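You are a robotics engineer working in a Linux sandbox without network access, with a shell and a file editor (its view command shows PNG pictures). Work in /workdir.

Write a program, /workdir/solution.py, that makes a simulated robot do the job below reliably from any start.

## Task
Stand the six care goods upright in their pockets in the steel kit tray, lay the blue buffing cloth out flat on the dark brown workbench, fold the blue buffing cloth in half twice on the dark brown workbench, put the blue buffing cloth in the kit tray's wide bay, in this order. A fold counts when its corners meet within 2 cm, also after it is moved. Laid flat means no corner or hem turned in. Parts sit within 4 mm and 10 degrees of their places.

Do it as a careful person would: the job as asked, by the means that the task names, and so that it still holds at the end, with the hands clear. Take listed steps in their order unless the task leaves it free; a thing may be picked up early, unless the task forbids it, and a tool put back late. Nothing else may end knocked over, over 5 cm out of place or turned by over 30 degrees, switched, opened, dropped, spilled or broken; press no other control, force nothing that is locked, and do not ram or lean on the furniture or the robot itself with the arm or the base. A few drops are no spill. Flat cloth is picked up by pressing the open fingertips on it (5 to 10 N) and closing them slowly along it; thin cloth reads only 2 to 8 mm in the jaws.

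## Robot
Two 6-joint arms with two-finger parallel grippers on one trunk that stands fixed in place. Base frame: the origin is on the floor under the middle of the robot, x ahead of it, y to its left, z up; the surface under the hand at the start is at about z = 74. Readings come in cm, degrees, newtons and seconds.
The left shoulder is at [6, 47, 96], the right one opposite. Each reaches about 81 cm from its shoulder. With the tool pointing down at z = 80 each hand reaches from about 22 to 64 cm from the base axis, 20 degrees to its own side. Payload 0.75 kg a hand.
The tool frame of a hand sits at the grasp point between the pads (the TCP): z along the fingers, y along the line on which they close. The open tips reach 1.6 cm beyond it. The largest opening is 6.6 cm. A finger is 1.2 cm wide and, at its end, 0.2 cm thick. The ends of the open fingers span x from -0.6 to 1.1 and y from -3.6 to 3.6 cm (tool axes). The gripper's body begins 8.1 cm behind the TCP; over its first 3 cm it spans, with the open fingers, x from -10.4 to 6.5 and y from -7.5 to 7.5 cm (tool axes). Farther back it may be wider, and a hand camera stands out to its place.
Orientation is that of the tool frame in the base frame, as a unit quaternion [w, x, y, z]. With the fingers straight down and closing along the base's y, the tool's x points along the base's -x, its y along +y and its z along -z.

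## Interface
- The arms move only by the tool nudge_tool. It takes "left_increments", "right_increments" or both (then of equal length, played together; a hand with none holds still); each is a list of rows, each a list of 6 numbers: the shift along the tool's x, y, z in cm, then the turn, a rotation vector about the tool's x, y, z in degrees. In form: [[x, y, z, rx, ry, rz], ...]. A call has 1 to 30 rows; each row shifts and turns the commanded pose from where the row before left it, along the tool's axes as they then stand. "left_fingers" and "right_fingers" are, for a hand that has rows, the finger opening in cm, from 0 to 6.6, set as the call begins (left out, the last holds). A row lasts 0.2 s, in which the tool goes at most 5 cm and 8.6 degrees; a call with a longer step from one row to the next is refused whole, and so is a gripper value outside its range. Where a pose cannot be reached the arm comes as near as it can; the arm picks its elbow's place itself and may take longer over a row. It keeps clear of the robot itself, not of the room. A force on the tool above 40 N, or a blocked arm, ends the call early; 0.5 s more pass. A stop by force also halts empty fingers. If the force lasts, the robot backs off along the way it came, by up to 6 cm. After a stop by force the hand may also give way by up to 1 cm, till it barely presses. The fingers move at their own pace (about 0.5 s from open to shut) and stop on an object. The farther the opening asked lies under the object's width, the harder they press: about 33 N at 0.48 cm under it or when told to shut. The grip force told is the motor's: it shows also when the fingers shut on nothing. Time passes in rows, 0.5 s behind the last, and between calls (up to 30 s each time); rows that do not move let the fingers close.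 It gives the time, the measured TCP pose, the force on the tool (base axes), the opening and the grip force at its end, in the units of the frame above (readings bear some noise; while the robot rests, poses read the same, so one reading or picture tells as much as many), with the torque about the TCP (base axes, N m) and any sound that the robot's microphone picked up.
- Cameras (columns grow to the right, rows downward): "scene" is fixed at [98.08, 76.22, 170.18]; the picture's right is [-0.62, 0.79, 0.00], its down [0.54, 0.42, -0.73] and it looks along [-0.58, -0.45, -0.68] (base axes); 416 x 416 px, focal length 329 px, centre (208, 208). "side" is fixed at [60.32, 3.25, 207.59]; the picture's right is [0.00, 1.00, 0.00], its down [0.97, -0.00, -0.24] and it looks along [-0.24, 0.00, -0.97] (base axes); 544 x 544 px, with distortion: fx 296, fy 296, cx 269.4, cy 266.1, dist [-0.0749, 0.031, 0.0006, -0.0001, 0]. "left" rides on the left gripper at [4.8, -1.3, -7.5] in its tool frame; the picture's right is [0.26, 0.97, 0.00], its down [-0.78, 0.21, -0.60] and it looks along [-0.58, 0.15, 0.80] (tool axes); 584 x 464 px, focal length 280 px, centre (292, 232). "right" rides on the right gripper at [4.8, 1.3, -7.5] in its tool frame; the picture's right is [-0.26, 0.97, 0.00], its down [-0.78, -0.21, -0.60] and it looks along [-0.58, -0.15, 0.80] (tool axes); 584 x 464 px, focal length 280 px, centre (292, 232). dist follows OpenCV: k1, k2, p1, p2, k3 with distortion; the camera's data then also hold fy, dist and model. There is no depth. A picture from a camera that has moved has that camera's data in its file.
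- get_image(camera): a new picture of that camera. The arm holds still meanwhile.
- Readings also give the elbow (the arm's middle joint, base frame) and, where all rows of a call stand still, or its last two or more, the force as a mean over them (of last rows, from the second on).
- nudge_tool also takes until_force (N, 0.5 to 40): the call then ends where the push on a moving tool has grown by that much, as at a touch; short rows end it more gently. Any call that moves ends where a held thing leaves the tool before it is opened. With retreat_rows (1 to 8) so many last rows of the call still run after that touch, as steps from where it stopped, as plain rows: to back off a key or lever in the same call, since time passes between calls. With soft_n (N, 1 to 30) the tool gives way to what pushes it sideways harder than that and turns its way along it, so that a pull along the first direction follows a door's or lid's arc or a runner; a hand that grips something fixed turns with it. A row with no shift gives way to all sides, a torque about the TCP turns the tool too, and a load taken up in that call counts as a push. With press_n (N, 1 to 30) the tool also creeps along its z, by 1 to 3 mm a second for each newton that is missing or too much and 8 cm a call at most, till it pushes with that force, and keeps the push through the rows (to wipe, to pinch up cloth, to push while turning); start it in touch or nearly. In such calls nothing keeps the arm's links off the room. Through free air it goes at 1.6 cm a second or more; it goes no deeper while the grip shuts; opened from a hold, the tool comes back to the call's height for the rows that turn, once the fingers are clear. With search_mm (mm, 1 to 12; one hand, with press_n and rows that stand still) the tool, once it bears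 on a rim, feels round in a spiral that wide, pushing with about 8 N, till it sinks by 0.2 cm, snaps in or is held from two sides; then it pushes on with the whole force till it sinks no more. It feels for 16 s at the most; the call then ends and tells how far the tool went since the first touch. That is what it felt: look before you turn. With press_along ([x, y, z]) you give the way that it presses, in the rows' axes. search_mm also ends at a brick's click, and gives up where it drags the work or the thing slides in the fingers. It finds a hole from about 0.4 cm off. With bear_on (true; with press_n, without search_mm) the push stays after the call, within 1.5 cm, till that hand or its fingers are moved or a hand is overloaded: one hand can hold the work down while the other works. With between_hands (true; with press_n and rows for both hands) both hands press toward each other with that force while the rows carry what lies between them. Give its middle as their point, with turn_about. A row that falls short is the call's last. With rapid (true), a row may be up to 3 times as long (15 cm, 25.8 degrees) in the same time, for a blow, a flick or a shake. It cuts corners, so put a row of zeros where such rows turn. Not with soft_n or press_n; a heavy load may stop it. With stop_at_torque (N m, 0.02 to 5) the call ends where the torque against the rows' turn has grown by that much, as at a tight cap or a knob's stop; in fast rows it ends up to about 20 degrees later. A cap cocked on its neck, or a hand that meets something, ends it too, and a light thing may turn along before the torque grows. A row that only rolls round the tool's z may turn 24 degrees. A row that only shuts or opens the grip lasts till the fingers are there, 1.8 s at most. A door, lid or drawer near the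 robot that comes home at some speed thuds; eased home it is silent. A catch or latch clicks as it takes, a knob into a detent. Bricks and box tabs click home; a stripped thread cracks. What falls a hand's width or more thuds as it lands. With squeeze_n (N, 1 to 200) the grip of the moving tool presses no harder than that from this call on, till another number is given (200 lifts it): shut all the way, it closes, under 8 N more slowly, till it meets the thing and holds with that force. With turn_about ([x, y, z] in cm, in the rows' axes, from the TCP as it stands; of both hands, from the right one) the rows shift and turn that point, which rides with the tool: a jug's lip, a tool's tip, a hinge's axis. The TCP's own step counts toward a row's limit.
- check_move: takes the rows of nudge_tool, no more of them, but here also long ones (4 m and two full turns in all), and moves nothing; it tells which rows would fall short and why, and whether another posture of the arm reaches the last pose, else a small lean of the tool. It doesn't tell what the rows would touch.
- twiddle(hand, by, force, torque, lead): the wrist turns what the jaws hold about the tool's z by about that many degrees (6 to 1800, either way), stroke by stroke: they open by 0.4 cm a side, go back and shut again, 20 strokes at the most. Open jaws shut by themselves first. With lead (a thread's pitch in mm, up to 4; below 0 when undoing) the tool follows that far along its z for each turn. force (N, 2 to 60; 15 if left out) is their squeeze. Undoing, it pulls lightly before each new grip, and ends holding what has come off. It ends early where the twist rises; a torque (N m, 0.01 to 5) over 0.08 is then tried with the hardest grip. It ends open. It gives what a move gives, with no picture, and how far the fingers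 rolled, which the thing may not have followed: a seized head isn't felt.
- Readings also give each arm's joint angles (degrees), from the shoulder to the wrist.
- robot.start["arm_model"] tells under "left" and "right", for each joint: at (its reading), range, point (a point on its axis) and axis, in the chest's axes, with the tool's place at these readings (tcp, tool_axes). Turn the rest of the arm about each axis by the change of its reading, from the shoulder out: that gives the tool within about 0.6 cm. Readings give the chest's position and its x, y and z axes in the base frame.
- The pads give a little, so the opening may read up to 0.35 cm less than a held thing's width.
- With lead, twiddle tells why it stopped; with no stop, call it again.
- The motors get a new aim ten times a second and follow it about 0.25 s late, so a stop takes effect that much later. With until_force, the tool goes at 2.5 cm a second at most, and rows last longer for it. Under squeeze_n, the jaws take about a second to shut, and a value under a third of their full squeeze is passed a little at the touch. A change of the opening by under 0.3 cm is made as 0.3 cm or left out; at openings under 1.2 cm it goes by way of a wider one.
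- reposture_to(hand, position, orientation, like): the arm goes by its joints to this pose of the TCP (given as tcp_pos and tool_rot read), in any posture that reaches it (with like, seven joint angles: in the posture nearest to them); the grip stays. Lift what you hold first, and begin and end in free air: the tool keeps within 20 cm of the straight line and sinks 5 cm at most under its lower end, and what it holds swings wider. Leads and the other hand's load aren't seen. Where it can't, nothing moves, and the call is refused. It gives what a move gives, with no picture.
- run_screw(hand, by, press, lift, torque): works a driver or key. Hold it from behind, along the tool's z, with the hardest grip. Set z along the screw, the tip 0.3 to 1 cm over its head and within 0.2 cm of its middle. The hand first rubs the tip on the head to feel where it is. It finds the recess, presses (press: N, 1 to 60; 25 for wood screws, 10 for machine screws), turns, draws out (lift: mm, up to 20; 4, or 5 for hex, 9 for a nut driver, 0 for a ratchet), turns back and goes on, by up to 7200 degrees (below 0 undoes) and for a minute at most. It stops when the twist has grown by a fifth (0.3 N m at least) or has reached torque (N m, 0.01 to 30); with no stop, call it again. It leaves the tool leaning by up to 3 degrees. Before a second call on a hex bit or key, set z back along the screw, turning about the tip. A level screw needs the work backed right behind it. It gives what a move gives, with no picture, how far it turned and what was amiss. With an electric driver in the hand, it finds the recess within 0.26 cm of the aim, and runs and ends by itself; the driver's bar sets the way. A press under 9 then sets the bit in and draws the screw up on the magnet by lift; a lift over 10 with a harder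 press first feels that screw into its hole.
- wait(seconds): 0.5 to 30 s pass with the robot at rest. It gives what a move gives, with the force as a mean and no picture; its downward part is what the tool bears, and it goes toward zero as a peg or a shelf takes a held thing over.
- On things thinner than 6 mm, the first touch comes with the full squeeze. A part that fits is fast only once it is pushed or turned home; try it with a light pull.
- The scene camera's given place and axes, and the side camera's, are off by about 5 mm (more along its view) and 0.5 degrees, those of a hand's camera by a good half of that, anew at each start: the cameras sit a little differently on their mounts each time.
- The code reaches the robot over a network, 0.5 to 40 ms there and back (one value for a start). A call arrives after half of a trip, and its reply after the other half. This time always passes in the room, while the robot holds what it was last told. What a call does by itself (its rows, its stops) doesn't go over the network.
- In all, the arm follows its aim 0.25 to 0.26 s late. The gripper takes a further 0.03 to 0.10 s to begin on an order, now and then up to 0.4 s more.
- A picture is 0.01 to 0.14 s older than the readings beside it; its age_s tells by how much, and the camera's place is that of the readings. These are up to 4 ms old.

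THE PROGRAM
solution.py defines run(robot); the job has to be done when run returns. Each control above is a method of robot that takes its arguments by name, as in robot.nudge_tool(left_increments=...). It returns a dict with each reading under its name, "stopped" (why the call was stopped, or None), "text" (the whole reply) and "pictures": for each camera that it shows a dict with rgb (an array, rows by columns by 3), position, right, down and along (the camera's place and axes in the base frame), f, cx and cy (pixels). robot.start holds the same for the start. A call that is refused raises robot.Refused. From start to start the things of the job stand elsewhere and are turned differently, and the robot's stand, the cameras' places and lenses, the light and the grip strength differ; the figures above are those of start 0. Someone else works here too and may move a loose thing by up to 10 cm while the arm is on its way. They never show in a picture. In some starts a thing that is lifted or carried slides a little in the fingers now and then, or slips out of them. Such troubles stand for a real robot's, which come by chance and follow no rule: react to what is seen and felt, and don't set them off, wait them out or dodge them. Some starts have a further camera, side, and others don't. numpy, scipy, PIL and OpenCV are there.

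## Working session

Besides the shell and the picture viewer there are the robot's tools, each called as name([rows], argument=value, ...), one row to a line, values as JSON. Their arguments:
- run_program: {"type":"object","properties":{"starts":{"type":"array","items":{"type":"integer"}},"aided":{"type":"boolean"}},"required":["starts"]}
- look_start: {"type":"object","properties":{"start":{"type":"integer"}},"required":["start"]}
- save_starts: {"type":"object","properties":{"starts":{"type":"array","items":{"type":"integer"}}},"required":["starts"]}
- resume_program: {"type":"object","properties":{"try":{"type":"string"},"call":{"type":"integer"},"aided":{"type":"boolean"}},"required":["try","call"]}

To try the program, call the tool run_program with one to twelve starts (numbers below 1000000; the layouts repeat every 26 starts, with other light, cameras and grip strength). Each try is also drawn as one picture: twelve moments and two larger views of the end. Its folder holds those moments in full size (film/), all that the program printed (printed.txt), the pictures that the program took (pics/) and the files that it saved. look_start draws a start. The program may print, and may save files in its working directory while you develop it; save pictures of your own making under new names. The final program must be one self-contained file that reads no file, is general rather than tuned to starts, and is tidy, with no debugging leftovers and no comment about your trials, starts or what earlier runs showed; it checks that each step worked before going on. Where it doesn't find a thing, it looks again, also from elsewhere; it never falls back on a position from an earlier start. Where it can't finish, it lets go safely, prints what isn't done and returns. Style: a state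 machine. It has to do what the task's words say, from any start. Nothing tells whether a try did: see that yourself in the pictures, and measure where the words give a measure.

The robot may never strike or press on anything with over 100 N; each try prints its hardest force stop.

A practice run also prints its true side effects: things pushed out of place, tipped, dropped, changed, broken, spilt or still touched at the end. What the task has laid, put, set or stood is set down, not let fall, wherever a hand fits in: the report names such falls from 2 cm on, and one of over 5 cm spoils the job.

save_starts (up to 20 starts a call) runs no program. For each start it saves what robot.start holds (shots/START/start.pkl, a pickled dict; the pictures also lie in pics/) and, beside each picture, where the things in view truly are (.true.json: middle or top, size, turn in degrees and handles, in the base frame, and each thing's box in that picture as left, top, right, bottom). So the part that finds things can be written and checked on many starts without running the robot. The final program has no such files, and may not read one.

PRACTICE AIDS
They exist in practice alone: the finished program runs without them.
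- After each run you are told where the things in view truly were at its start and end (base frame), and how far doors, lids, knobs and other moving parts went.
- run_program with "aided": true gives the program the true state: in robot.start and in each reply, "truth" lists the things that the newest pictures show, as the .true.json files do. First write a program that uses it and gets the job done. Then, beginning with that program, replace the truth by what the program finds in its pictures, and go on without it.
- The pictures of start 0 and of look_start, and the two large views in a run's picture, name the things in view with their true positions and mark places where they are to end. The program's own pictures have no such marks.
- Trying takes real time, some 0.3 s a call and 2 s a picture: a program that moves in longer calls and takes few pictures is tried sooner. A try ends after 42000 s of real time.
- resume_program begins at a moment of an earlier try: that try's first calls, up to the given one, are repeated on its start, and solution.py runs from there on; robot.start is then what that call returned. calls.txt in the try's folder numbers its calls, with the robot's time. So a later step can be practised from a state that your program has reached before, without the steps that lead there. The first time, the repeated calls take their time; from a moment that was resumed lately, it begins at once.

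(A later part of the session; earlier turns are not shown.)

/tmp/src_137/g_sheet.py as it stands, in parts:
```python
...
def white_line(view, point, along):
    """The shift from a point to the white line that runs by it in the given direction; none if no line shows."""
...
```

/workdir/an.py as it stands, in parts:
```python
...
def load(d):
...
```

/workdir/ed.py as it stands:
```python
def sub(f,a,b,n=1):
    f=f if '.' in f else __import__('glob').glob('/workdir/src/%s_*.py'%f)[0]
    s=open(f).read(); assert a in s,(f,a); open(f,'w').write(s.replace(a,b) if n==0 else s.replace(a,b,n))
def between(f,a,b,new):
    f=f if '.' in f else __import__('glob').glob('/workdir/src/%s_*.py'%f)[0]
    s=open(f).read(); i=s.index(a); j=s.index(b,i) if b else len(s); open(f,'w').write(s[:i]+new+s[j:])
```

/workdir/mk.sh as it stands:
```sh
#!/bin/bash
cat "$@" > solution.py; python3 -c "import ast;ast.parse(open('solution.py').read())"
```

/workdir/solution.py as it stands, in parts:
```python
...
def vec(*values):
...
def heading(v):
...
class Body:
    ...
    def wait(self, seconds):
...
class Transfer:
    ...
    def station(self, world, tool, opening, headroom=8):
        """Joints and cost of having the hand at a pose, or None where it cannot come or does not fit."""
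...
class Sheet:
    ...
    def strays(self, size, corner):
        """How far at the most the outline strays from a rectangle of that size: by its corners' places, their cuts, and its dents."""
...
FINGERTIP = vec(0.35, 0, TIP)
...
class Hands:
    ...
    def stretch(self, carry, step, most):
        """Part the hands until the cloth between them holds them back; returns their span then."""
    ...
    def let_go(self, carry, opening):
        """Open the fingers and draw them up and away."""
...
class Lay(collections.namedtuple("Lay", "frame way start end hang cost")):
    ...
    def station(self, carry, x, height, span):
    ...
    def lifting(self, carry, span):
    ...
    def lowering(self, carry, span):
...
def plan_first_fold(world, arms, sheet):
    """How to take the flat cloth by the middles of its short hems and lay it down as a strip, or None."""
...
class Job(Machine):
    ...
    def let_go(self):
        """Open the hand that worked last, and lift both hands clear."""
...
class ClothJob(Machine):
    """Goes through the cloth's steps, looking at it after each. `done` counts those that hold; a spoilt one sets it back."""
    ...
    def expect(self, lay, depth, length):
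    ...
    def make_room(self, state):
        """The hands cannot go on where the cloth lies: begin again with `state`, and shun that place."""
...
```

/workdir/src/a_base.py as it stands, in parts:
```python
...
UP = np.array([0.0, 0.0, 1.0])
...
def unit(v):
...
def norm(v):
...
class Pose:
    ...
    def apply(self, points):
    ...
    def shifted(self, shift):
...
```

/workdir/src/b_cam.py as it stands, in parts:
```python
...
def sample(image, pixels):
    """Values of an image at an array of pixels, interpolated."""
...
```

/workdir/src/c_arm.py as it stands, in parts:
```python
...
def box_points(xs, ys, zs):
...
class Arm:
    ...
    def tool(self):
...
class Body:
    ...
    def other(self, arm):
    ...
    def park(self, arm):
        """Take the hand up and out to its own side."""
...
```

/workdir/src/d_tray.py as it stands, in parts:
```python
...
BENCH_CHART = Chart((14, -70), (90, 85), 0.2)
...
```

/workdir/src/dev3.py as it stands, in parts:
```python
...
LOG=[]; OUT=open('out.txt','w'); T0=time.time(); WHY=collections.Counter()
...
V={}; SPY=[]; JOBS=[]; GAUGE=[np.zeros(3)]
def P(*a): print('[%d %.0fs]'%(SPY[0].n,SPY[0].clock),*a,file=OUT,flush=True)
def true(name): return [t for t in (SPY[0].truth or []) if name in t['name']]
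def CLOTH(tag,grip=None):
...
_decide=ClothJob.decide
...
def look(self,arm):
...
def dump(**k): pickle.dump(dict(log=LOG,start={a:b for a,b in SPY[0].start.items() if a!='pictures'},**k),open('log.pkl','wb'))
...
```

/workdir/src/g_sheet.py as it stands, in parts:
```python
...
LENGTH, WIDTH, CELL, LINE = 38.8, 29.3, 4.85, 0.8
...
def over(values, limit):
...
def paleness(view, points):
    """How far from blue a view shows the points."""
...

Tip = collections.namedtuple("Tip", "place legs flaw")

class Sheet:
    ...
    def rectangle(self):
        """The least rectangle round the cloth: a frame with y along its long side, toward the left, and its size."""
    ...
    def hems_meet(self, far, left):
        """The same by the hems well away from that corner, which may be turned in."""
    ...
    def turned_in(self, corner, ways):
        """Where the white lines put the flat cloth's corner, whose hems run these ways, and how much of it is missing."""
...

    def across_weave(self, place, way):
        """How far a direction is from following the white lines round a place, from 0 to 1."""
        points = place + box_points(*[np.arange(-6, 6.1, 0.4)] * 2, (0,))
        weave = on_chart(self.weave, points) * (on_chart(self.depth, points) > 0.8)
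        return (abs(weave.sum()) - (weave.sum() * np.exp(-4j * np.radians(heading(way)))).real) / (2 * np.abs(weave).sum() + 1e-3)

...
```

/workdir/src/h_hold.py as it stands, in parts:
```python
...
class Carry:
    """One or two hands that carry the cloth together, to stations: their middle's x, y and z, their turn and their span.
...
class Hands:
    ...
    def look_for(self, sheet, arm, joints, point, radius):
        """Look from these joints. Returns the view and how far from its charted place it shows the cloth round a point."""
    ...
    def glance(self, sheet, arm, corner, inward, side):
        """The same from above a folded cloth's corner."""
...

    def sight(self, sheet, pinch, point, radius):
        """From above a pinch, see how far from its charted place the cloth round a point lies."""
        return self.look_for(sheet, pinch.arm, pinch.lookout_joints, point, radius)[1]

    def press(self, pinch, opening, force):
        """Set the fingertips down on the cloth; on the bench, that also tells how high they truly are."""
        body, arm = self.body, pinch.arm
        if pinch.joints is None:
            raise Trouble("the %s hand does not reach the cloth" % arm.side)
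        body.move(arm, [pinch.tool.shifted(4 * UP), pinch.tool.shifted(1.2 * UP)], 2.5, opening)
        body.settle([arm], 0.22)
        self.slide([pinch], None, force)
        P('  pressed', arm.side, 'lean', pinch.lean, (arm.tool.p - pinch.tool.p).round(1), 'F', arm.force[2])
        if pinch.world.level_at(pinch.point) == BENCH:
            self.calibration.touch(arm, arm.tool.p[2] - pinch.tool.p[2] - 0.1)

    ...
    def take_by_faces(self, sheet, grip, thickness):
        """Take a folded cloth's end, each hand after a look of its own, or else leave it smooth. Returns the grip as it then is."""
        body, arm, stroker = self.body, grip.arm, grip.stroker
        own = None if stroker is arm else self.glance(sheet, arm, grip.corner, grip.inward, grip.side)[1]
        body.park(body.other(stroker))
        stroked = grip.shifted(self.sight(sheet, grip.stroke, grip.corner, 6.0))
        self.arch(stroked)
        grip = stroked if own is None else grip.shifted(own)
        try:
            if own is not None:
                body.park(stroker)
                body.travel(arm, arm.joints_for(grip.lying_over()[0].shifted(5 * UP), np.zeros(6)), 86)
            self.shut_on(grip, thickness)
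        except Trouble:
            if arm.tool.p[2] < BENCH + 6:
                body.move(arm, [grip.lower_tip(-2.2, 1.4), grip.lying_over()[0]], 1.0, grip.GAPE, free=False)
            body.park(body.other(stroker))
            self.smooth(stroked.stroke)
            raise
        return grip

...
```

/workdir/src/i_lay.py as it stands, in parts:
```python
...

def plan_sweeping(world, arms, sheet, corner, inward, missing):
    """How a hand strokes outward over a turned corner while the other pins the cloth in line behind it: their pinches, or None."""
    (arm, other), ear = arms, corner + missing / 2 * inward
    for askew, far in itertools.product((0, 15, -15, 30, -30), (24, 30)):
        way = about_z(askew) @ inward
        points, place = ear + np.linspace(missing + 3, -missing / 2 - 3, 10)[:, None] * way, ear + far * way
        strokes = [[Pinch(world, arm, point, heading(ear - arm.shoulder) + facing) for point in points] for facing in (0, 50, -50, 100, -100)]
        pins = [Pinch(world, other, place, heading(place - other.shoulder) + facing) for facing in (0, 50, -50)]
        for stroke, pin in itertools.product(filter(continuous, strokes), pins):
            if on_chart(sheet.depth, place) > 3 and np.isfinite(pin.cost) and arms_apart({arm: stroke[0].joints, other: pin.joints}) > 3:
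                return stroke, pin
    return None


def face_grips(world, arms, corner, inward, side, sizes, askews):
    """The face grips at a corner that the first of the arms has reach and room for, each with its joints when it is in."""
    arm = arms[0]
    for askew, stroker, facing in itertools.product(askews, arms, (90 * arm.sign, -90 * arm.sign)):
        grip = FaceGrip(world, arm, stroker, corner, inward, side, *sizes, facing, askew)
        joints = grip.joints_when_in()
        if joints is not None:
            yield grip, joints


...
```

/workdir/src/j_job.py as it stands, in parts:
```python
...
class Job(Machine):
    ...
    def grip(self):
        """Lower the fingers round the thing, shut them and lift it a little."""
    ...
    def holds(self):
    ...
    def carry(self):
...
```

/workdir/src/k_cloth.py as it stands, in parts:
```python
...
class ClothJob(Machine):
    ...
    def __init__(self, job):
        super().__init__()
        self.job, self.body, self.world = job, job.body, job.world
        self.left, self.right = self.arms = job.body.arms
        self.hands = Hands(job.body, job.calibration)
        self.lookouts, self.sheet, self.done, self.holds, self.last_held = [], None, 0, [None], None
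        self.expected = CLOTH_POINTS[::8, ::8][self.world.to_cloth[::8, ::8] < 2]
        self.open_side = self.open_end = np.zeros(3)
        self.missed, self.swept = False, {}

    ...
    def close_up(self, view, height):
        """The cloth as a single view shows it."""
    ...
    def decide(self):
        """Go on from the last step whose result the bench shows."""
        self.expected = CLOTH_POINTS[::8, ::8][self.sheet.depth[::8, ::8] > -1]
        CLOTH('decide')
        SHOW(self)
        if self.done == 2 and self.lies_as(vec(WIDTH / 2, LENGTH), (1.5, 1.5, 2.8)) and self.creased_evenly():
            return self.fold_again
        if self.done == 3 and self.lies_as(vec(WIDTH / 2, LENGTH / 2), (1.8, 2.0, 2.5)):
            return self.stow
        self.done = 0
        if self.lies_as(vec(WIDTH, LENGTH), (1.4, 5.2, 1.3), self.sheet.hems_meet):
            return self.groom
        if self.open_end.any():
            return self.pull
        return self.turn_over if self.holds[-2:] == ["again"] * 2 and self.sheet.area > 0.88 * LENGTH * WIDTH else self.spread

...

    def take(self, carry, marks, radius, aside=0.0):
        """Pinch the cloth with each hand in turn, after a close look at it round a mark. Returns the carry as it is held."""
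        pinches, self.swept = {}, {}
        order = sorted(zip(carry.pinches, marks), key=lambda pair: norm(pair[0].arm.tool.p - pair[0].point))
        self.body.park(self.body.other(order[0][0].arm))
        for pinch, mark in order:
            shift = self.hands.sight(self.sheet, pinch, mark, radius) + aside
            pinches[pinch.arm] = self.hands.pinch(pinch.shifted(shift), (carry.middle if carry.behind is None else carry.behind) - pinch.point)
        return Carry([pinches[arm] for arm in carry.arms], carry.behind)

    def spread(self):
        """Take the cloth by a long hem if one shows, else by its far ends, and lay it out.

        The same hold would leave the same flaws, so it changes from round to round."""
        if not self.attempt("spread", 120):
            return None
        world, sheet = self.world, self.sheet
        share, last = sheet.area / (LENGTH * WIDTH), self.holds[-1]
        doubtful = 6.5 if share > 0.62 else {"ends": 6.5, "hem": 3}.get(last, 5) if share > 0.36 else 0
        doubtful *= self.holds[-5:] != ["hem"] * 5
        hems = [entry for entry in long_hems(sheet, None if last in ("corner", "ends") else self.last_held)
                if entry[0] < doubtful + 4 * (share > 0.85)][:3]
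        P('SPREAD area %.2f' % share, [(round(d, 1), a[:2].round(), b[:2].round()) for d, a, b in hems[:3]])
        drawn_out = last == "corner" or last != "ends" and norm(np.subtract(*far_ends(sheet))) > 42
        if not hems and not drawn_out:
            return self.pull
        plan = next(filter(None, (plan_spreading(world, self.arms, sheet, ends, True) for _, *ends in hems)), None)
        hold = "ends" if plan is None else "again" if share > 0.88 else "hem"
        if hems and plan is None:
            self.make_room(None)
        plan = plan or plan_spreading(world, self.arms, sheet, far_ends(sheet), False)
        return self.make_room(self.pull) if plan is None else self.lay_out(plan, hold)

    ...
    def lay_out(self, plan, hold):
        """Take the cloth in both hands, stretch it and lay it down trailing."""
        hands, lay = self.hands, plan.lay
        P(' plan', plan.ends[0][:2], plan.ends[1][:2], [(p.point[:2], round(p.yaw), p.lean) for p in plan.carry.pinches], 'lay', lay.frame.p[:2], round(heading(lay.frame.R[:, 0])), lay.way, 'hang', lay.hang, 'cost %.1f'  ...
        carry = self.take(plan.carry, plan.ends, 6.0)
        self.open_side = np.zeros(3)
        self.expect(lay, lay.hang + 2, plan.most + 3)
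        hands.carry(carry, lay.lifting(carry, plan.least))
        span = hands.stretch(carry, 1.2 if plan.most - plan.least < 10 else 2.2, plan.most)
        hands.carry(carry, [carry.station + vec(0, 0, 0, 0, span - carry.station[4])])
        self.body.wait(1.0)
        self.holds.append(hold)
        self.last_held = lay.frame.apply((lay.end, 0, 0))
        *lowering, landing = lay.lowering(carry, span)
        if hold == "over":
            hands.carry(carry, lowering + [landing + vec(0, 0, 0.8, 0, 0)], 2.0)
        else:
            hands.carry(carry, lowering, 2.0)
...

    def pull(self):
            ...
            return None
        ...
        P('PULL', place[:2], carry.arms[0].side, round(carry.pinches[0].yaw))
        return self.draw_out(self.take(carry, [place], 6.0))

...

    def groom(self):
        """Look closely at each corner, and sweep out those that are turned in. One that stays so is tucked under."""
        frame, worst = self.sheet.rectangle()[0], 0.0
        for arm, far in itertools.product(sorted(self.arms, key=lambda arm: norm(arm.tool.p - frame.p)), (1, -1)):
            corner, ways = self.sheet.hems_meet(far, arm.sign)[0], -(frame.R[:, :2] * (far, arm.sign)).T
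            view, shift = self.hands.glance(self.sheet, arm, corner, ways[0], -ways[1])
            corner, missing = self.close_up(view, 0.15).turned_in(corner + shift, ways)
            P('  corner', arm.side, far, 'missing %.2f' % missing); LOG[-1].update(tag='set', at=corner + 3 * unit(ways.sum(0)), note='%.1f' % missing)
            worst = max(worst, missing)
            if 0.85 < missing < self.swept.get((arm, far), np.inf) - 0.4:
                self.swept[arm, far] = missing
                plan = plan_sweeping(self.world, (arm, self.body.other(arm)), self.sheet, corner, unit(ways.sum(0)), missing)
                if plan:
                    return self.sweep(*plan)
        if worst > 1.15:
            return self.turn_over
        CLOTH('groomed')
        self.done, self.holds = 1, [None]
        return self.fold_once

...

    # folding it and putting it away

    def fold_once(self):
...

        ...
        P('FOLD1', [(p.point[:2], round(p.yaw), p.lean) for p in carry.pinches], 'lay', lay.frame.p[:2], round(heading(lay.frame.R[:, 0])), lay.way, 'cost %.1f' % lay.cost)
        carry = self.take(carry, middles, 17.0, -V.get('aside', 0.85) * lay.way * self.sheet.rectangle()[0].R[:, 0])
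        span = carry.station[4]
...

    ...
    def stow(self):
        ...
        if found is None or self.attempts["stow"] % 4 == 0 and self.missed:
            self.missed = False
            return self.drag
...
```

```bash
cd /workdir && cp -r src bak/src_180b && python3 - <<'E'
from ed import *
sub('g','''Tip = collections''','''def white_line(view, point, across):
    """How far across from a point a view shows the white line that runs by it, or None."""
    steps = np.arange(-2.3, 2.31, 0.1)
    points = point + 0.2 * UP + steps[:, None, None] * across + np.arange(-1.6, 1.7, 0.2)[:, None] * np.cross(UP, across)
    pale = np.median(paleness(view, points), axis=1)
    peak = over(pale, (pale.max() + np.median(pale)) / 2) * (np.abs(steps - steps[pale.argmax()]) < 0.7)
    P('  line %.2f at %.2f' % (pale.max() - np.median(pale), peak @ steps / (peak.sum() + 1e-9)))
    return peak @ steps / peak.sum() if peak.max() > 0.08 else None


Tip = collections''')
sub('g','''    def across_weave(''','''    def middle_line(self):
        """How far along its rectangle's x the flat cloth's middle line lies off its true middle, for the lines begin at one hem."""
        steps = np.arange(-18, 18, 0.1)
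        cells = BENCH_CHART.cells(self.rectangle()[0].apply(box_points(steps, np.arange(-14, 15), (0,)))).reshape(len(steps), -1, 2)
        cloth, pale = sample(self.likeness, cells), sample(self.pale, cells)
        places = steps[:, None] - steps @ cloth / cloth.sum(0)
        P('  phase %.2f' % (np.angle(np.sum((pale - np.median(pale)) * (np.abs(places) < 2.5 * CELL) * np.exp(2j * np.pi * places / CELL))) / 2 / np.pi * CELL))
        return LINE / 2 * np.sign(np.sum(pale * (np.abs(places) < 2.5 * CELL) * np.sin(2 * np.pi * places / CELL)))

    def across_weave(''')
sub('h','''    def press(self''','''    def sight_line(self, sheet, pinch, hem, aside):
        """The same for a pinch that is to be so far aside from the middle of the flat cloth's short hem, by the white line there."""
        view, shift = self.look_for(sheet, pinch.arm, pinch.lookout_joints, hem, 17.0)
        across = sheet.rectangle()[0].R[:, 0]
        line = white_line(view, pinch.point + shift + 0.7 * unit(pinch.point - hem), across)
        return shift + across * (aside if line is None else line - sheet.middle_line() + aside)

    def press(self''')
between('k','''    def take(self''','''    def spread(''','''    def take(self, carry, marks, sight):
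        """Pinch the cloth with each hand in turn, after it has sighted it round a mark. Returns the carry as it is held."""
        pinches = {}
        order = sorted(zip(carry.pinches, marks), key=lambda pair: norm(pair[0].arm.tool.p - pair[0].point))
        self.body.park(self.body.other(order[0][0].arm))
        for pinch, mark in order:
            inward = (carry.middle if carry.behind is None else carry.behind) - pinch.point
            pinches[pinch.arm] = self.hands.pinch(pinch.shifted(sight(self.sheet, pinch, mark)), inward)
        return Carry([pinches[arm] for arm in carry.arms], carry.behind)

''')
sub('k','self.take(plan.carry, plan.ends, 6.0)','self.take(plan.carry, plan.ends, hands.sight)')
sub('k','self.take(carry, [place], 6.0)','self.take(carry, [place], self.hands.sight)')
sub('k',"self.take(carry, middles, 17.0, -V.get('aside', 0.85) * lay.way * self.sheet.rectangle()[0].R[:, 0])","self.take(carry, middles, functools.partial(self.hands.sight_line, aside=-0.35 * lay.way))")
sub('h','''    def sight(self, sheet, pinch, point, radius):''','''    def sight(self, sheet, pinch, point):''')
sub('h','''pinch.lookout_joints, point, radius)[1]''','''pinch.lookout_joints, point, 6.0)[1]''')
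sub('h','self.sight(sheet, grip.stroke, grip.corner, 6.0)','self.sight(sheet, grip.stroke, grip.corner)')
between('k','''    def groom(self''','''    # folding it and''','''    def groom(self):
        """Look closely at each corner, to see that none is turned in."""
        frame = self.sheet.rectangle()[0]
        for arm, far in itertools.product(sorted(self.arms, key=lambda arm: norm(arm.tool.p - frame.p)), (1, -1)):
            corner, ways = self.sheet.hems_meet(far, arm.sign)[0], -(frame.R[:, :2] * (far, arm.sign)).T
            view, shift = self.hands.glance(self.sheet, arm, corner, ways[0], -ways[1])
            corner, missing = self.close_up(view, 0.15).turned_in(corner + shift, ways)
            P('  corner', arm.side, far, 'missing %.2f' % missing); LOG[-1].update(tag='set', at=corner + 3 * unit(ways.sum(0)), note='%.1f' % missing)
            if missing > 1.38:
                return self.lay_again()
        CLOTH('groomed')
        self.done, self.holds = 1, [None]
        return self.fold_once

    def lay_again(self):
        """A flaw that outlasts several layings is tucked under, and opens only with the cloth turned over."""
        return self.turn_over if self.holds[-3:] == ["again"] * 3 and self.sheet.area > 0.88 * LENGTH * WIDTH else self.spread

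''')
sub('k','''        if self.open_end.any():
            return self.pull
        return self.turn_over if self.holds[-2:] == ["again"] * 2 and self.sheet.area > 0.88 * LENGTH * WIDTH else self.spread''','''        return self.pull if self.open_end.any() else self.lay_again()''')
sub('k','self.missed, self.swept = False, {}','self.missed = False')
sub('k','(1.4, 5.2, 1.3), self.sheet.hems_meet','(1.4, 2.8, 1.3), self.sheet.hems_meet')
between('i','def plan_sweeping','def face_grips','')
E
cat flats.py | head -30; python3 flats.py 179 180 | cut -c1-220 | head -70
```

```text
import sys,re,glob,numpy as np
np.set_printoptions(precision=1,suppress=True,floatmode='fixed')
for d in sorted(sum([glob.glob('runs/%s_start*'%r) for r in sys.argv[1:]],[])):
    print(d); act='';lay=None
    L=open(d+'/out.txt').read().split('\n')
    for i,l in enumerate(L):
        m=re.search(r' plan .* lay \[\s*(\S+)\s+(\S+)\s*\] (\S+) (\S+) hang .* (\w+)$',l)
        if m: act=m[5]+' %+d'%int(m[4]); lay=(float(m[3]),int(m[4])); leans=re.findall(r'\), (-?\d+), (-?[\d.]+)\)',l)
        if 'SWEEP' in l: act='sweep'
        m=re.search(r'span (\S+) lag',l)
        if m: span=m[1]
        m=re.match(r'\[(\d+) .*TRUE decide open (\S+) top (\S+) (\[\[.*\]\])',l)
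        if m and float(m[2])>0.84 and lay:
            c=np.array(eval(m[4])); a=np.radians(lay[0]); u=np.array([np.cos(a),np.sin(a),0])*lay[1]; v=np.array([-np.sin(a),np.cos(a),0])
            idx=[int(np.argmax(c@(s*u+t*v))) for s,t in((1,1),(1,-1),(-1,1),(-1,-1))]; p=c[idx]; D=lambda i,j:np.linalg.norm((p[i]-p[j])[:2])
            sh=[re.search(r'\] (\[.*\])$',x)[1].split('] ')[-1] for x in L[i:i+6] if 'shape' in x][-1:]
            print('%5s %-8s %s sp %s H %4.1f T %4.1f L %4.1f R %4.1f'%(m[1],act,m[2].ljust(4),span,38.8-D(0,1),38.8-D(2,3),29.2-D(0,2),29.2-D(1,3)),p[:,2],''.join(map(str,idx)),*sh,' '.join('%d/%d'%(int(y)-0,float(n)) for y,n in leans))
runs/179_start38
  157 hem +1   0.88 sp 24.5 H  5.9 T  0.9 L  5.0 R -0.1 [0.1 0.6 0.1 0.1] 0312 [2.81 2.38 1.01] 4/18 4/0
  178 again -1 0.88 sp 24.5 H  1.4 T  5.4 L  4.9 R  0.9 [0.1 0.2 0.1 0.5] 1203 [2.69 1.37 1.01] 0/0 0/0
  217 again -1 0.99 sp 28.2 H -0.6 T -0.0 L -0.0 R -0.3 [0.1 0.1 0.1 0.6] 1203 [0.56 0.45 0.57] -1/0 -1/0
  288 hem +1   0.99 sp 32.7 H -0.1 T -0.3 L  0.1 R  0.2 [0.4 0.7 0.1 0.1] 0312 [0.47 0.61 0.74] -81/8 9/0
  361 hem +1   0.97 sp 32.8 H  0.1 T -0.1 L  0.1 R  0.9 [0.1 0.4 0.1 0.1] 0312 [0.59 0.53 0.57] -85/12 5/0
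  545 hem -1   0.92 sp 30.8 H  1.8 T  1.5 L  1.9 R  5.2 [0.1 0.1 1.5 1.7] 1203 [1.57 1.5  1.15] 8/0 -15/0
  584 again +1 0.98 sp 29.7 H -0.3 T  0.1 L  0.2 R  0.7 [0.6 1.0 0.1 0.1] 0312 [0.52 0.55 0.38] -35/31 -12/0
  657 hem +1   0.97 sp 32.5 H  0.0 T  0.9 L  2.5 R  1.0 [0.2 0.8 0.1 0.1] 0312 [0.7  1.48 0.66] -83/11 7/0
  689 hem +1   0.98 sp 32.5 H  0.1 T  0.6 L  1.5 R  0.7 [0.4 0.8 0.1 0.1] 0312 [0.46 0.94 0.57] -83/11 7/0
  724 hem +1   0.99 sp 32.5 H  0.1 T  0.7 L  1.4 R  0.8 [ 0.4  0.8  0.1 -0.5] 0312 [0.4  1.04 0.76] -83/11 7/0
  806 hem +1   0.99 sp 30.7 H  0.2 T -0.1 L  1.0 R  0.8 [1.4 0.3 0.1 0.1] 1203 [0.4  1.13 0.93] -4/19 -4/0
runs/179_start44
  164 hem -1   0.89 sp 25.9 H  1.1 T  7.4 L  4.5 R  2.5 [0.4 0.8 1.7 0.1] 2130 [2.03 2.07 0.38] 10/0 10/0
  207 again +1 0.97 sp 29.2 H  1.5 T  0.6 L  2.7 R  0.5 [2.0 0.1 1.1 0.1] 3021 [0.57 1.14 0.82] 3/0 3/0
  284 hem -1   0.99 sp 28.9 H  1.8 T  0.2 L  2.7 R -0.0 [0.1 0.1 0.1 0.9] 3021 [0.35 2.04 0.55] 0/0 0/0
  309 hem -1   0.99 sp 28.9 H  1.6 T  0.0 L  2.6 R -0.0 [-1.2  0.1  0.1  0.9] 3021 [0.6  1.87 0.46] 0/0 0/0
  343 over -1  0.87 sp 29.2 H  5.5 T  1.3 L 10.3 R  5.6 [1.0 1.5 1.7 0.1] 2130 [2.45 2.12 0.57] 3/0 3/1
  390 again +1 0.98 sp 32.5 H  1.5 T  0.2 L  2.7 R  0.3 [1.8 0.1 0.7 0.1] 3021 [0.63 1.99 0.57] 2/0 2/0
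  417 again +1 0.99 sp 32.5 H  1.4 T -0.1 L  1.9 R  0.4 [1.9 0.1 0.7 0.1] 3021 [0.36 1.53 0.55] 2/0 2/0
  500 hem -1   0.98 sp 28.6 H  2.4 T  0.2 L  2.4 R  0.1 [0.1 0.2 0.1 0.8] 3021 [0.44 2.33 1.01] -2/0 -2/0
  526 hem -1   0.98 sp 28.6 H  1.2 T  0.0 L  2.4 R  0.0 [-1.7  0.2  0.1  0.8] 3021 [0.63 2.23 0.46] -2/0 -2/0
  599 hem +1   0.95 sp 29.3 H  1.3 T  1.5 L  2.9 R -0.0 [1.6 0.5 0.5 0.1] 3021 [1.27 1.1  0.82] 0/0 0/0
  685 hem -1   0.97 sp 32.0 H  0.6 T -0.2 L  2.0 R  0.2 [2.4 0.1 0.1 0.8] 3021 [0.41 2.72 0.66] -5/0 -5/0
  710 hem -1   0.99 sp 32.0 H -0.4 T -0.4 L  0.7 R  0.2 [0.4 0.1 0.1 0.8] 3021 [0.56 0.71 0.66] -5/0 -5/0
runs/179_start46
  158 hem -1   0.97 sp 29.5 H -0.1 T -0.8 L  4.9 R -0.3 [0.1 0.1 0.1 0.1] 3021 [1.31 0.99 0.55] -34/9 -34/0
  189 again +1 0.89 sp 29.5 H -0.4 T  0.3 L  4.3 R  2.2 [ 0.1  0.1 -0.7 -3.3] 2130 [2.16 0.57 0.38] -1/12 -1/0
  227 again +1 0.99 sp 29.6 H -0.2 T -0.5 L -0.3 R  1.1 [0.1 0.1 0.1 0.1] 2130 [0.59 0.98 0.76] 0/0 0/0
  262 over +1  0.88 sp 31.0 H  6.1 T -0.4 L  5.9 R  2.0 [0.6 2.5 0.1 0.1] 3021 [1.95 2.68 0.57] 7/0 7/0
  273 again -1 0.88 sp 31.0 H -0.4 T  6.1 L  5.9 R  2.0 [0.1 0.1 0.6 2.5] 2130 [1.88 2.47 0.57] -23/-24 -1/0
  312 again +1 0.92 sp 32.1 H  7.1 T -0.0 L  4.9 R  3.0 [0.4 1.4 0.2 0.5] 3021 [1.28 4.42 0.57] 7/11 7/19
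  350 over +1  0.85 sp 29.7 H  2.5 T -0.1 L  8.6 R  5.9 [0.3 1.4 0.1 0.1] 2130 [2.23 0.89 0.82] -1/0 -1/0
  569 hem -1   0.96 sp 30.7 H  2.2 T  2.9 L  3.3 R  3.1 [ 0.1 -0.1  0.1  0.3] 1203 [0.88 2.52 0.57] -64/6 26/20
  594 hem -1   0.98 sp 30.7 H  1.6 T  2.2 L  3.2 R  3.4 [0.1 0.1 0.1 0.3] 1203 [0.67 2.03 0.46] -64/6 26/20
  617 hem -1   0.97 sp 30.7 H  1.7 T  2.1 L  3.1 R  3.4 [0.1 0.1 0.1 0.2] 1203 [0.58 1.99 0.38] -64/6 26/20
  641 hem -1   0.98 sp 30.7 H  1.9 T  2.1 L  3.1 R  3.3 [0.1 0.1 0.1 0.2] 1203 [0.46 2.03 0.46] -64/6 26/20
runs/179_start49
  192 hem -1   0.99 sp 30.1 H -0.8 T  0.4 L  0.2 R -0.1 [0.1 0.4 0.1 0.2] 0312 [0.85 0.57 0.57] 18/0 18/0
  205 hem -1   0.99 sp 30.1 H -0.8 T  0.4 L  0.2 R -0.1 [0.1 0.4 0.1 0.2] 0312 [1.16 0.58 0.66] 18/0 18/0
  218 hem -1   0.99 sp 30.1 H -0.8 T  0.4 L  0.2 R -0.1 [0.1 0.4 0.1 0.2] 0312 [0.84 0.65 0.66] 18/0 18/0
  231 hem -1   0.99 sp 30.1 H -0.8 T  0.4 L  0.2 R -0.1 [0.1 0.4 0.1 0.2] 0312 [0.88 0.58 0.66] 18/0 18/0
  244 hem -1   0.99 sp 30.1 H -0.8 T  0.4 L  0.2 R -0.1 [0.1 0.4 0.1 0.2] 0312 [0.9  0.52 0.57] 18/0 18/0
  651 hem -1   0.86 sp 26.5 H  6.5 T  3.4 L  1.6 R  4.7 [0.1 2.0 1.2 0.8] 3021 [2.37 2.31 0.57] -39/7 29/20
  700 hem +1   0.86 sp 31.3 H  3.4 T  7.4 L  0.7 R  4.5 [0.1 0.4 0.1 1.5] 2130 [2.31 1.71 0.66] -8/26 172/0
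  737 again -1 0.97 sp 31.6 H  0.3 T  3.0 L  1.1 R  2.8 [0.1 0.1 0.1 0.1] 3021 [0.97 2.55 0.46] 5/0 5/0
  756 again -1 0.98 sp 31.6 H -0.5 T  2.3 L  0.2 R  2.2 [0.1 0.1 0.1 0.1] 3021 [0.58 1.96 0.46] 5/0 5/0
  777 again -1 0.98 sp 31.6 H -0.3 T  2.3 L  0.1 R  2.2 [0.1 0.1 0.1 0.1] 3021 [0.5  1.84 0.57] 5/0 5/0
  788 again -1 0.98 sp 31.6 H -0.3 T  2.3 L  0.1 R  2.2 [0.1 0.1 0.1 0.1] 3021 [0.58 1.52 0.38] 5/0 5/0
  808 again -1 0.98 sp 31.6 H -0.4 T  2.2 L  0.2 R  2.2 [0.1 0.1 0.1 0.1] 3021 [0.63 1.77 0.38] 5/0 5/0
runs/180_start28
  427 hem -1   0.96 sp 32.3 H  1.0 T -0.7 L  0.0 R  4.3 [ 0.1 -0.8  0.6  0.1] 0312 [1.43 1.36 0.96] -64/32 26/20
  463 again +1 0.96 sp 30.8 H  6.0 T  0.3 L  2.7 R  0.4 [0.1 0.1 0.1 0.1] 1203 [0.61 4.48 0.38] -7/30 -7/0
  478 again +1 0.96 sp 30.8 H  6.0 T  0.3 L  2.7 R  0.4 [0.1 0.1 0.1 0.1] 1203 [0.6  4.48 0.38] -7/30 -7/0
  507 sweep    0.92 sp 30.8 H  7.6 T -0.0 L  4.1 R  0.2 [0.1 0.1 0.1 0.1] 1203 [1.42 2.33 0.96] -7/30 -7/0
  544 again -1 0.99 sp 30.7 H -0.7 T  2.9 L  1.8 R  0.1 [0.1 0.1 0.1 0.1] 0312 [0.38 1.61 0.27] 1/0 1/0
  571 sweep    0.94 sp 30.7 H -0.0 T  4.4 L  2.3 R  0.2 [0.1 0.1 0.1 0.1] 0312 [1.11 1.01 0.57] 1/0 1/0
  645 hem -1   0.97 sp 29.0 H  1.3 T -0.6 L  2.6 R  0.3 [0.1 0.1 0.7 0.8] 1203 [0.96 2.46 0.76] 1/0 1/0
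  684 over -1  0.85 sp 30.8 H  2.9 T -0.4 L  9.0 R  8.4 [0.3 0.8 0.1 0.1] 0312 [2.26 1.34 0.57] 3/22 3/0
  720 again +1 0.89 sp 29.9 H  1.2 T  2.2 L  8.7 R  0.3 [0.1 0.1 0.2 0.1] 1203 [2.1  1.38 0.82] 1/14 1/0
  755 again -1 0.91 sp 27.6 H  1.5 T  0.7 L  5.2 R  1.7 [0.2 0.1 0.1 0.1] 0312 [1.31 1.23 0.57] -7/0 -7/0
  838 hem +1   1.0  sp 31.3 H -0.1 T -0.1 L  0.6 R  1.0 [0.1 1.4 0.7 0.2] 0312 [0.35 0.77 0.76] 8/10 8/0
 1047 hem -1   0.86 sp 27.7 H  5.3 T  3.2 L  2.6 R  3.8 [1.6 0.1 0.1 0.1] 1203 [2.23 3.18 1.29] -26/27 -26/0
 1087 again +1 0.9  sp 27.3 H  2.8 T  3.2 L  1.7 R  3.5 [0.1 0.1 2.2 0.1] 0312 [1.93 3.21 0.76] 4/8 4/0
 1128 again -1 0.93 sp 31.2 H  1.9 T  0.5 L  2.1 R  2.7 [1.3 0.1 0.1 0.3] 1203 [2.11 3.01 0.85] -1/0 -1/0
 1202 hem -1   0.98 sp 29.2 H -0.5 T  1.9 L  2.2 R  1.3 [0.2 0.1 0.1 0.1] 0312 [0.32 2.3  1.15] -4/0 -4/0
 1230 sweep    0.93 sp 29.2 H -0.0 T  2.6 L  3.1 R  0.7 [0.3 0.1 0.1 0.1] 0312 [1.4  1.19 0.76] -4/0 -4/0
runs/180_start30
  714 hem -1   0.88 sp 29.7 H  0.8 T  0.8 L  8.2 R  0.3 [1.9 1.3 0.1 0.1] 2130 [2.57 0.99 0.76] -61/20 -38/0
  750 again +1 0.93 sp 30.8 H  2.3 T  0.2 L  0.7 R  1.2 [0.1 0.1 0.2 1.5] 3021 [1.27 1.03 0.93] 23/0 23/5
```

```bash
cd /workdir && cat > exp/x1.py <<'E'


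RNG=np.random.default_rng(); REC=[]
def corners_now():
    for cam in JOBS[0].body.fixed_cameras:
        SPY[0].get_image(camera=cam)
        if true('blue'): return np.array(true('blue')[0]['own_corners']),true('blue')[0]['top_z']
    return np.full((4,3),np.nan),0
def lab_decide(s):
    was=s.done; r=_decide(s); P('VERDICT',r.__name__)
    if was==2 and REC: REC[-1].update(verdict=r.__name__,n2=SPY[0].n); pickle.dump(REC,open('rec.pkl','wb'))
    if r.__name__=='fold_again': s.done=0; return s.spread
    if r.__name__=='groom' and s.sheet.strays(vec(WIDTH,LENGTH),s.sheet.hems_meet)[1]<2.2: s.holds=[None]; return s.fold_once
    return s.spread if r.__name__=='groom' else r
lab_decide.__name__='decide'; ClothJob.decide=lab_decide
def fold_once(s):
    plan=plan_first_fold(s.world,s.arms,s.sheet)
    if plan is None: return s.make_room(s.spread)
    middles,carry,lay=plan
    aside={a:RNG.uniform(-0.5,1.1) for a in s.arms}; st=int(RNG.integers(2))
    held=np.sign((s.last_held-s.sheet.rectangle()[0].p)@s.sheet.rectangle()[0].R[:,0])*lay.way
    P('FOLD1',[(p.point[:2],round(p.yaw),p.lean) for p in carry.pinches],'lay',lay.frame.p[:2],round(heading(lay.frame.R[:,0])),lay.way,'aside',np.round(list(aside.values()),2),'stretch',st,'held leads',held)
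    f=s.sheet.rectangle()[0]
    R=dict(n=SPY[0].n,aside=[aside[a] for a in s.arms],st=st,way=lay.way,held=held,frame=(lay.frame.p,lay.frame.R),flat=(f.p,f.R),line=s.sheet.middle_line(),pre=corners_now(),leans=[p.lean for p in carry.pinches],yaws=[p.yaw for p in carry.pinches],drag=abs(lay.end-lay.start)-lay.hang)
    carry=s.take(carry,middles,lambda sheet,pinch,hem:s.hands.sight_line(sheet,pinch,hem,-aside[pinch.arm]*lay.way))
    span=carry.station[4]
    s.expect(lay,WIDTH/2+3,LENGTH+3)
    s.hands.carry(carry,lay.lifting(carry,span))
    R['span0']=span
    if st:
        span=s.hands.stretch(carry,1.2,span+2.5)
        s.hands.carry(carry,[carry.station+vec(0,0,0,0,span-carry.station[4])])
    R['span']=span
    s.body.wait(1.0)
    R['hang']=corners_now(); R['open']=[a.opening for a in s.arms]
    for a in s.arms: s.body.look(a); LOG[-1]['tag']='hang'
    s.hands.carry(carry,lay.lowering(carry,span),2.0)
    R['landed']=corners_now(); R['tips']=[a.tool.apply(FINGERTIP) for a in s.arms]
    s.hands.let_go(carry,3.0)
    R['free']=corners_now(); REC.append(R)
    s.done=2; s.last_held=lay.frame.apply((lay.end,0,0)); s.open_side=-lay.way*lay.frame.R[:,0]
    return s.inspect
ClothJob.fold_once=fold_once
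E
cat > f1.py <<'E'
import sys,glob,pickle,numpy as np
np.set_printoptions(precision=1,suppress=True,floatmode='fixed',sign=' ')
rows=[]
for d in sorted(sum([glob.glob('runs/%s_start*'%r) for r in sys.argv[1:]],[])):
    try: REC=pickle.load(open(d+'/rec.pkl','rb'))
    except Exception: continue
    for R in REC:
        p,M=R['flat']; pre=R['pre'][0]; l=(pre-pre.mean(0))@M; way=R['way']; F=R['frame'][1]
        long01=np.linalg.norm(pre[0]-pre[1])>np.linalg.norm(pre[0]-pre[3]); par=-np.sign(l[0,0])
        for k,sg in enumerate((1,-1)):
            lead=np.argmax(l[:,0]*way+sg*l[:,1]); trail=np.argmax(-l[:,0]*way+sg*l[:,1])
            def gap(key):
                c=R[key][0]; g=(c[trail]-c[lead])@F; return np.array([-way*g[0],sg*g[1],c[trail,2]-74,c[lead,2]-74])
            h=R['hang'][0]
            rows.append((R['aside'][k],'%s %4d %s a %5.2f st %d way %+d held %+d par %d lean %2.0f w %4.1f z0 %s op %.2f hang %5.1f hy %4.1f | landed %s free %s top %.1f %s'%(d[-2:],R['n'],'LR'[k],R['aside'][k],R['st'],way,R['held'],par==np.sign(R['line']),R['leans'][k],np.linalg.norm(pre[lead]-pre[trail]),np.array([pre[trail,2],pre[lead,2]])-74,R['open'][k],h[lead,2]-h[trail,2],gap('hang')[1],gap('landed')[:2],gap('free'),R['free'][1]-74,R.get('verdict','')[:4])))
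for r in (sorted(rows) if 'S' in __import__('os').environ else rows): print(r[1])
E
echo "goods=0,gate=0,real=2700" > opts.txt; ./mk.sh src/[a-k]_*.py src/dev3.py exp/x1.py; python3 -c "
import solution"; python3 -m pyflakes solution.py 2>&1 | head; df -h /workdir | tail -1
```

```text
python3.13: No module named pyflakes
/dev/vda        252G  6.0G   76G   8% /
```

run_program(starts=[55,60,64,70], aided=true)

```text
start 55: the program ran to its end; ended at 1334 s after 702 calls; force stops 0; side effects: none; picture: runs/181_start55/film.png
truly, at the start (base frame, cm): steel kit tray middle [41.6, 50.3, 75.4], turned 177.0 degrees; polish bottle middle [72.2, 30.2, 78.4], turned -132.0 degrees; wax jar middle [66.9, 23.3, 76.0], turned -173.0 degrees; buffing bar middle [62.7, 61.3, 77.1], turned 64.0 degrees; buffing bar middle [54.7, 25.8, 77.1], turned 13.0 degrees; scouring block middle [67.2, 43.8, 76.3], turned -131.0 degrees; hand brush middle [61.5, 32.6, 76.5], turned -6.0 degrees; blue buffing cloth middle [41.3, 8.2, 76.2], its own corners [[43.1, 2.6, 74.2], [51.8, 2.3, 74.1], [44.2, 1.3, 76.5], [34.8, 19.5, 75.3]], 21% lying open; dark brown workbench top [60.0, -10.5, 74.0], turned -90.0 degrees; kit tray's wide bay top [38.1, 50.5, 74.4], turned 177.0 degrees
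truly, at the end (base frame, cm): steel kit tray middle [41.6, 50.3, 75.4], turned 177.0 degrees; polish bottle middle [72.2, 30.2, 78.4], turned -132.0 degrees; wax jar middle [66.9, 23.3, 76.0], turned -173.0 degrees; buffing bar middle [62.7, 61.3, 77.1], turned 64.0 degrees; buffing bar middle [54.7, 25.8, 77.1], turned 13.0 degrees; scouring block middle [67.2, 43.8, 76.3], turned -131.0 degrees; hand brush middle [61.5, 32.6, 76.5], turned -6.0 degrees; blue buffing cloth middle [38.2, -22.6, 74.3], its own corners [[42.4, -2.4, 74.3], [42.7, -2.5, 74.3], [46.8, -41.6, 74.4], [46.4, -41.6, 74.1]], 50% lying open; dark brown workbench top [60.0, -10.5, 74.0], turned -90.0 degrees; kit tray's wide bay top [38.1, 50.5, 74.4], turned 177.0 degrees

start 60: the program ran to its end; ended at 1404 s after 782 calls; force stops 0; side effects: none; picture: runs/181_start60/film.png
truly, at the start (base frame, cm): steel kit tray middle [37.6, 47.5, 75.4], turned -89.0 degrees; polish bottle middle [54.3, 23.2, 78.4], turned 166.0 degrees; wax jar middle [55.6, 37.6, 76.0], turned 89.0 degrees; buffing bar middle [53.6, 65.0, 77.1], turned 12.0 degrees; buffing bar middle [55.9, 50.7, 77.1], turned -41.0 degrees; scouring block middle [70.3, 45.2, 76.3], turned 179.0 degrees; hand brush middle [70.1, 21.1, 76.5], turned -117.0 degrees; blue buffing cloth middle [37.8, 14.9, 76.3], its own corners [[40.1, 8.5, 74.2], [49.2, 8.1, 74.1], [39.8, 8.2, 77.2], [29.9, 25.4, 74.1]], 20% lying open; dark brown workbench top [60.0, -10.5, 74.0], turned -90.0 degrees; kit tray's wide bay top [37.7, 44.0, 74.4], turned -89.0 degrees
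truly, at the end (base frame, cm): steel kit tray middle [37.6, 47.5, 75.4], turned -89.0 degrees; polish bottle middle [54.3, 23.2, 78.4], turned 166.0 degrees; wax jar middle [55.6, 37.6, 76.0], turned 89.0 degrees; buffing bar middle [53.6, 65.0, 77.1], turned 12.0 degrees; buffing bar middle [55.9, 50.7, 77.1], turned -41.0 degrees; scouring block middle [70.3, 45.2, 76.3], turned 179.0 degrees; hand brush middle [70.1, 21.1, 76.5], turned -117.0 degrees; blue buffing cloth middle [35.9, -23.4, 74.4], its own corners [[40.1, -3.0, 74.5], [40.4, -3.6, 75.6], [45.3, -42.3, 74.1], [44.1, -42.0, 74.1]], 50% lying open; dark brown workbench top [60.0, -10.5, 74.0], turned -90.0 degrees; kit tray's wide bay top [37.7, 44.0, 74.4], turned -89.0 degrees

start 64: the program ran to its end; ended at 1295 s after 729 calls; force stops 0; side effects: none; picture: runs/181_start64/film.png
truly, at the start (base frame, cm): steel kit tray middle [42.7, 53.8, 75.4], turned 178.0 degrees; polish bottle middle [65.7, 52.1, 78.4], turned 144.0 degrees; wax jar middle [55.4, 26.3, 76.0], turned -40.0 degrees; buffing bar middle [60.6, 62.2, 77.1], turned 110.0 degrees; buffing bar middle [72.5, 29.5, 77.1], turned 23.0 degrees; scouring block middle [58.8, 15.4, 76.3], turned -26.0 degrees; hand brush middle [75.3, 36.9, 76.5], turned -147.0 degrees; blue buffing cloth middle [40.2, 12.0, 76.5], its own corners [[42.5, 6.4, 74.1], [52.0, 7.4, 74.1], [44.3, 7.2, 77.4], [29.4, 20.2, 74.1]], 19% lying open; dark brown workbench top [60.0, -10.5, 74.0], turned -90.0 degrees; kit tray's wide bay top [39.2, 53.9, 74.4], turned 178.0 degrees; washer middle [70.8, -14.7, 76.0], turned -90.0 degrees
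truly, at the end (base frame, cm): steel kit tray middle [42.7, 53.8, 75.4], turned 178.0 degrees; polish bottle middle [65.7, 52.1, 78.4], turned 144.0 degrees; wax jar middle [55.4, 26.3, 76.0], turned -40.0 degrees; buffing bar middle [60.6, 62.2, 77.1], turned 110.0 degrees; buffing bar middle [72.5, 29.5, 77.1], turned 23.0 degrees; scouring block middle [58.8, 15.4, 76.3], turned -26.0 degrees; hand brush middle [75.3, 36.9, 76.5], turned -147.0 degrees; blue buffing cloth middle [43.3, -12.5, 74.3], its own corners [[24.3, -26.4, 74.1], [50.4, -33.5, 74.1], [51.0, 1.7, 74.5], [37.1, 9.0, 75.0]], 87% lying open; dark brown workbench top [60.0, -10.5, 74.0], turned -90.0 degrees; kit tray's wide bay top [39.2, 53.9, 74.4], turned 178.0 degrees

start 70: the program ran to its end; ended at 1360 s after 766 calls; force stops 0; side effects: none; picture: runs/181_start70/film.png
truly, at the start (base frame, cm): steel kit tray middle [40.3, 40.8, 75.4], turned -86.0 degrees; polish bottle middle [59.4, 44.7, 78.4], turned -26.0 degrees; wax jar middle [68.7, 23.3, 76.0], turned -82.0 degrees; buffing bar middle [68.3, 62.6, 77.1], turned 155.0 degrees; buffing bar middle [65.2, 57.6, 77.1], turned -5.0 degrees; scouring block middle [72.7, 46.2, 76.3], turned -35.0 degrees; hand brush middle [61.1, 25.0, 76.5], turned 36.0 degrees; blue buffing cloth middle [38.7, 10.0, 76.5], its own corners [[40.6, 3.9, 74.1], [50.3, 5.0, 74.1], [42.8, 3.8, 78.4], [26.5, 16.6, 74.2]], 18% lying open; dark brown workbench top [60.0, -10.5, 74.0], turned -90.0 degrees; kit tray's wide bay top [40.5, 37.3, 74.4], turned -86.0 degrees
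truly, at the end (base frame, cm): steel kit tray middle [40.3, 40.8, 75.4], turned -86.0 degrees; polish bottle middle [59.4, 44.7, 78.4], turned -26.0 degrees; wax jar middle [68.7, 23.3, 76.0], turned -82.0 degrees; buffing bar middle [68.3, 62.6, 77.1], turned 155.0 degrees; buffing bar middle [65.2, 57.6, 77.1], turned -5.0 degrees; scouring block middle [72.7, 46.2, 76.3], turned -35.0 degrees; hand brush middle [61.1, 25.0, 76.5], turned 36.0 degrees; blue buffing cloth middle [45.0, 1.4, 75.0], its own corners [[38.4, -1.5, 74.1], [45.5, -14.5, 75.6], [58.5, 18.7, 74.4], [50.9, 6.2, 74.2]], 39% lying open; dark brown workbench top [60.0, -10.5, 74.0], turned -90.0 degrees; kit tray's wide bay top [40.5, 37.3, 74.4], turned -86.0 degrees
```

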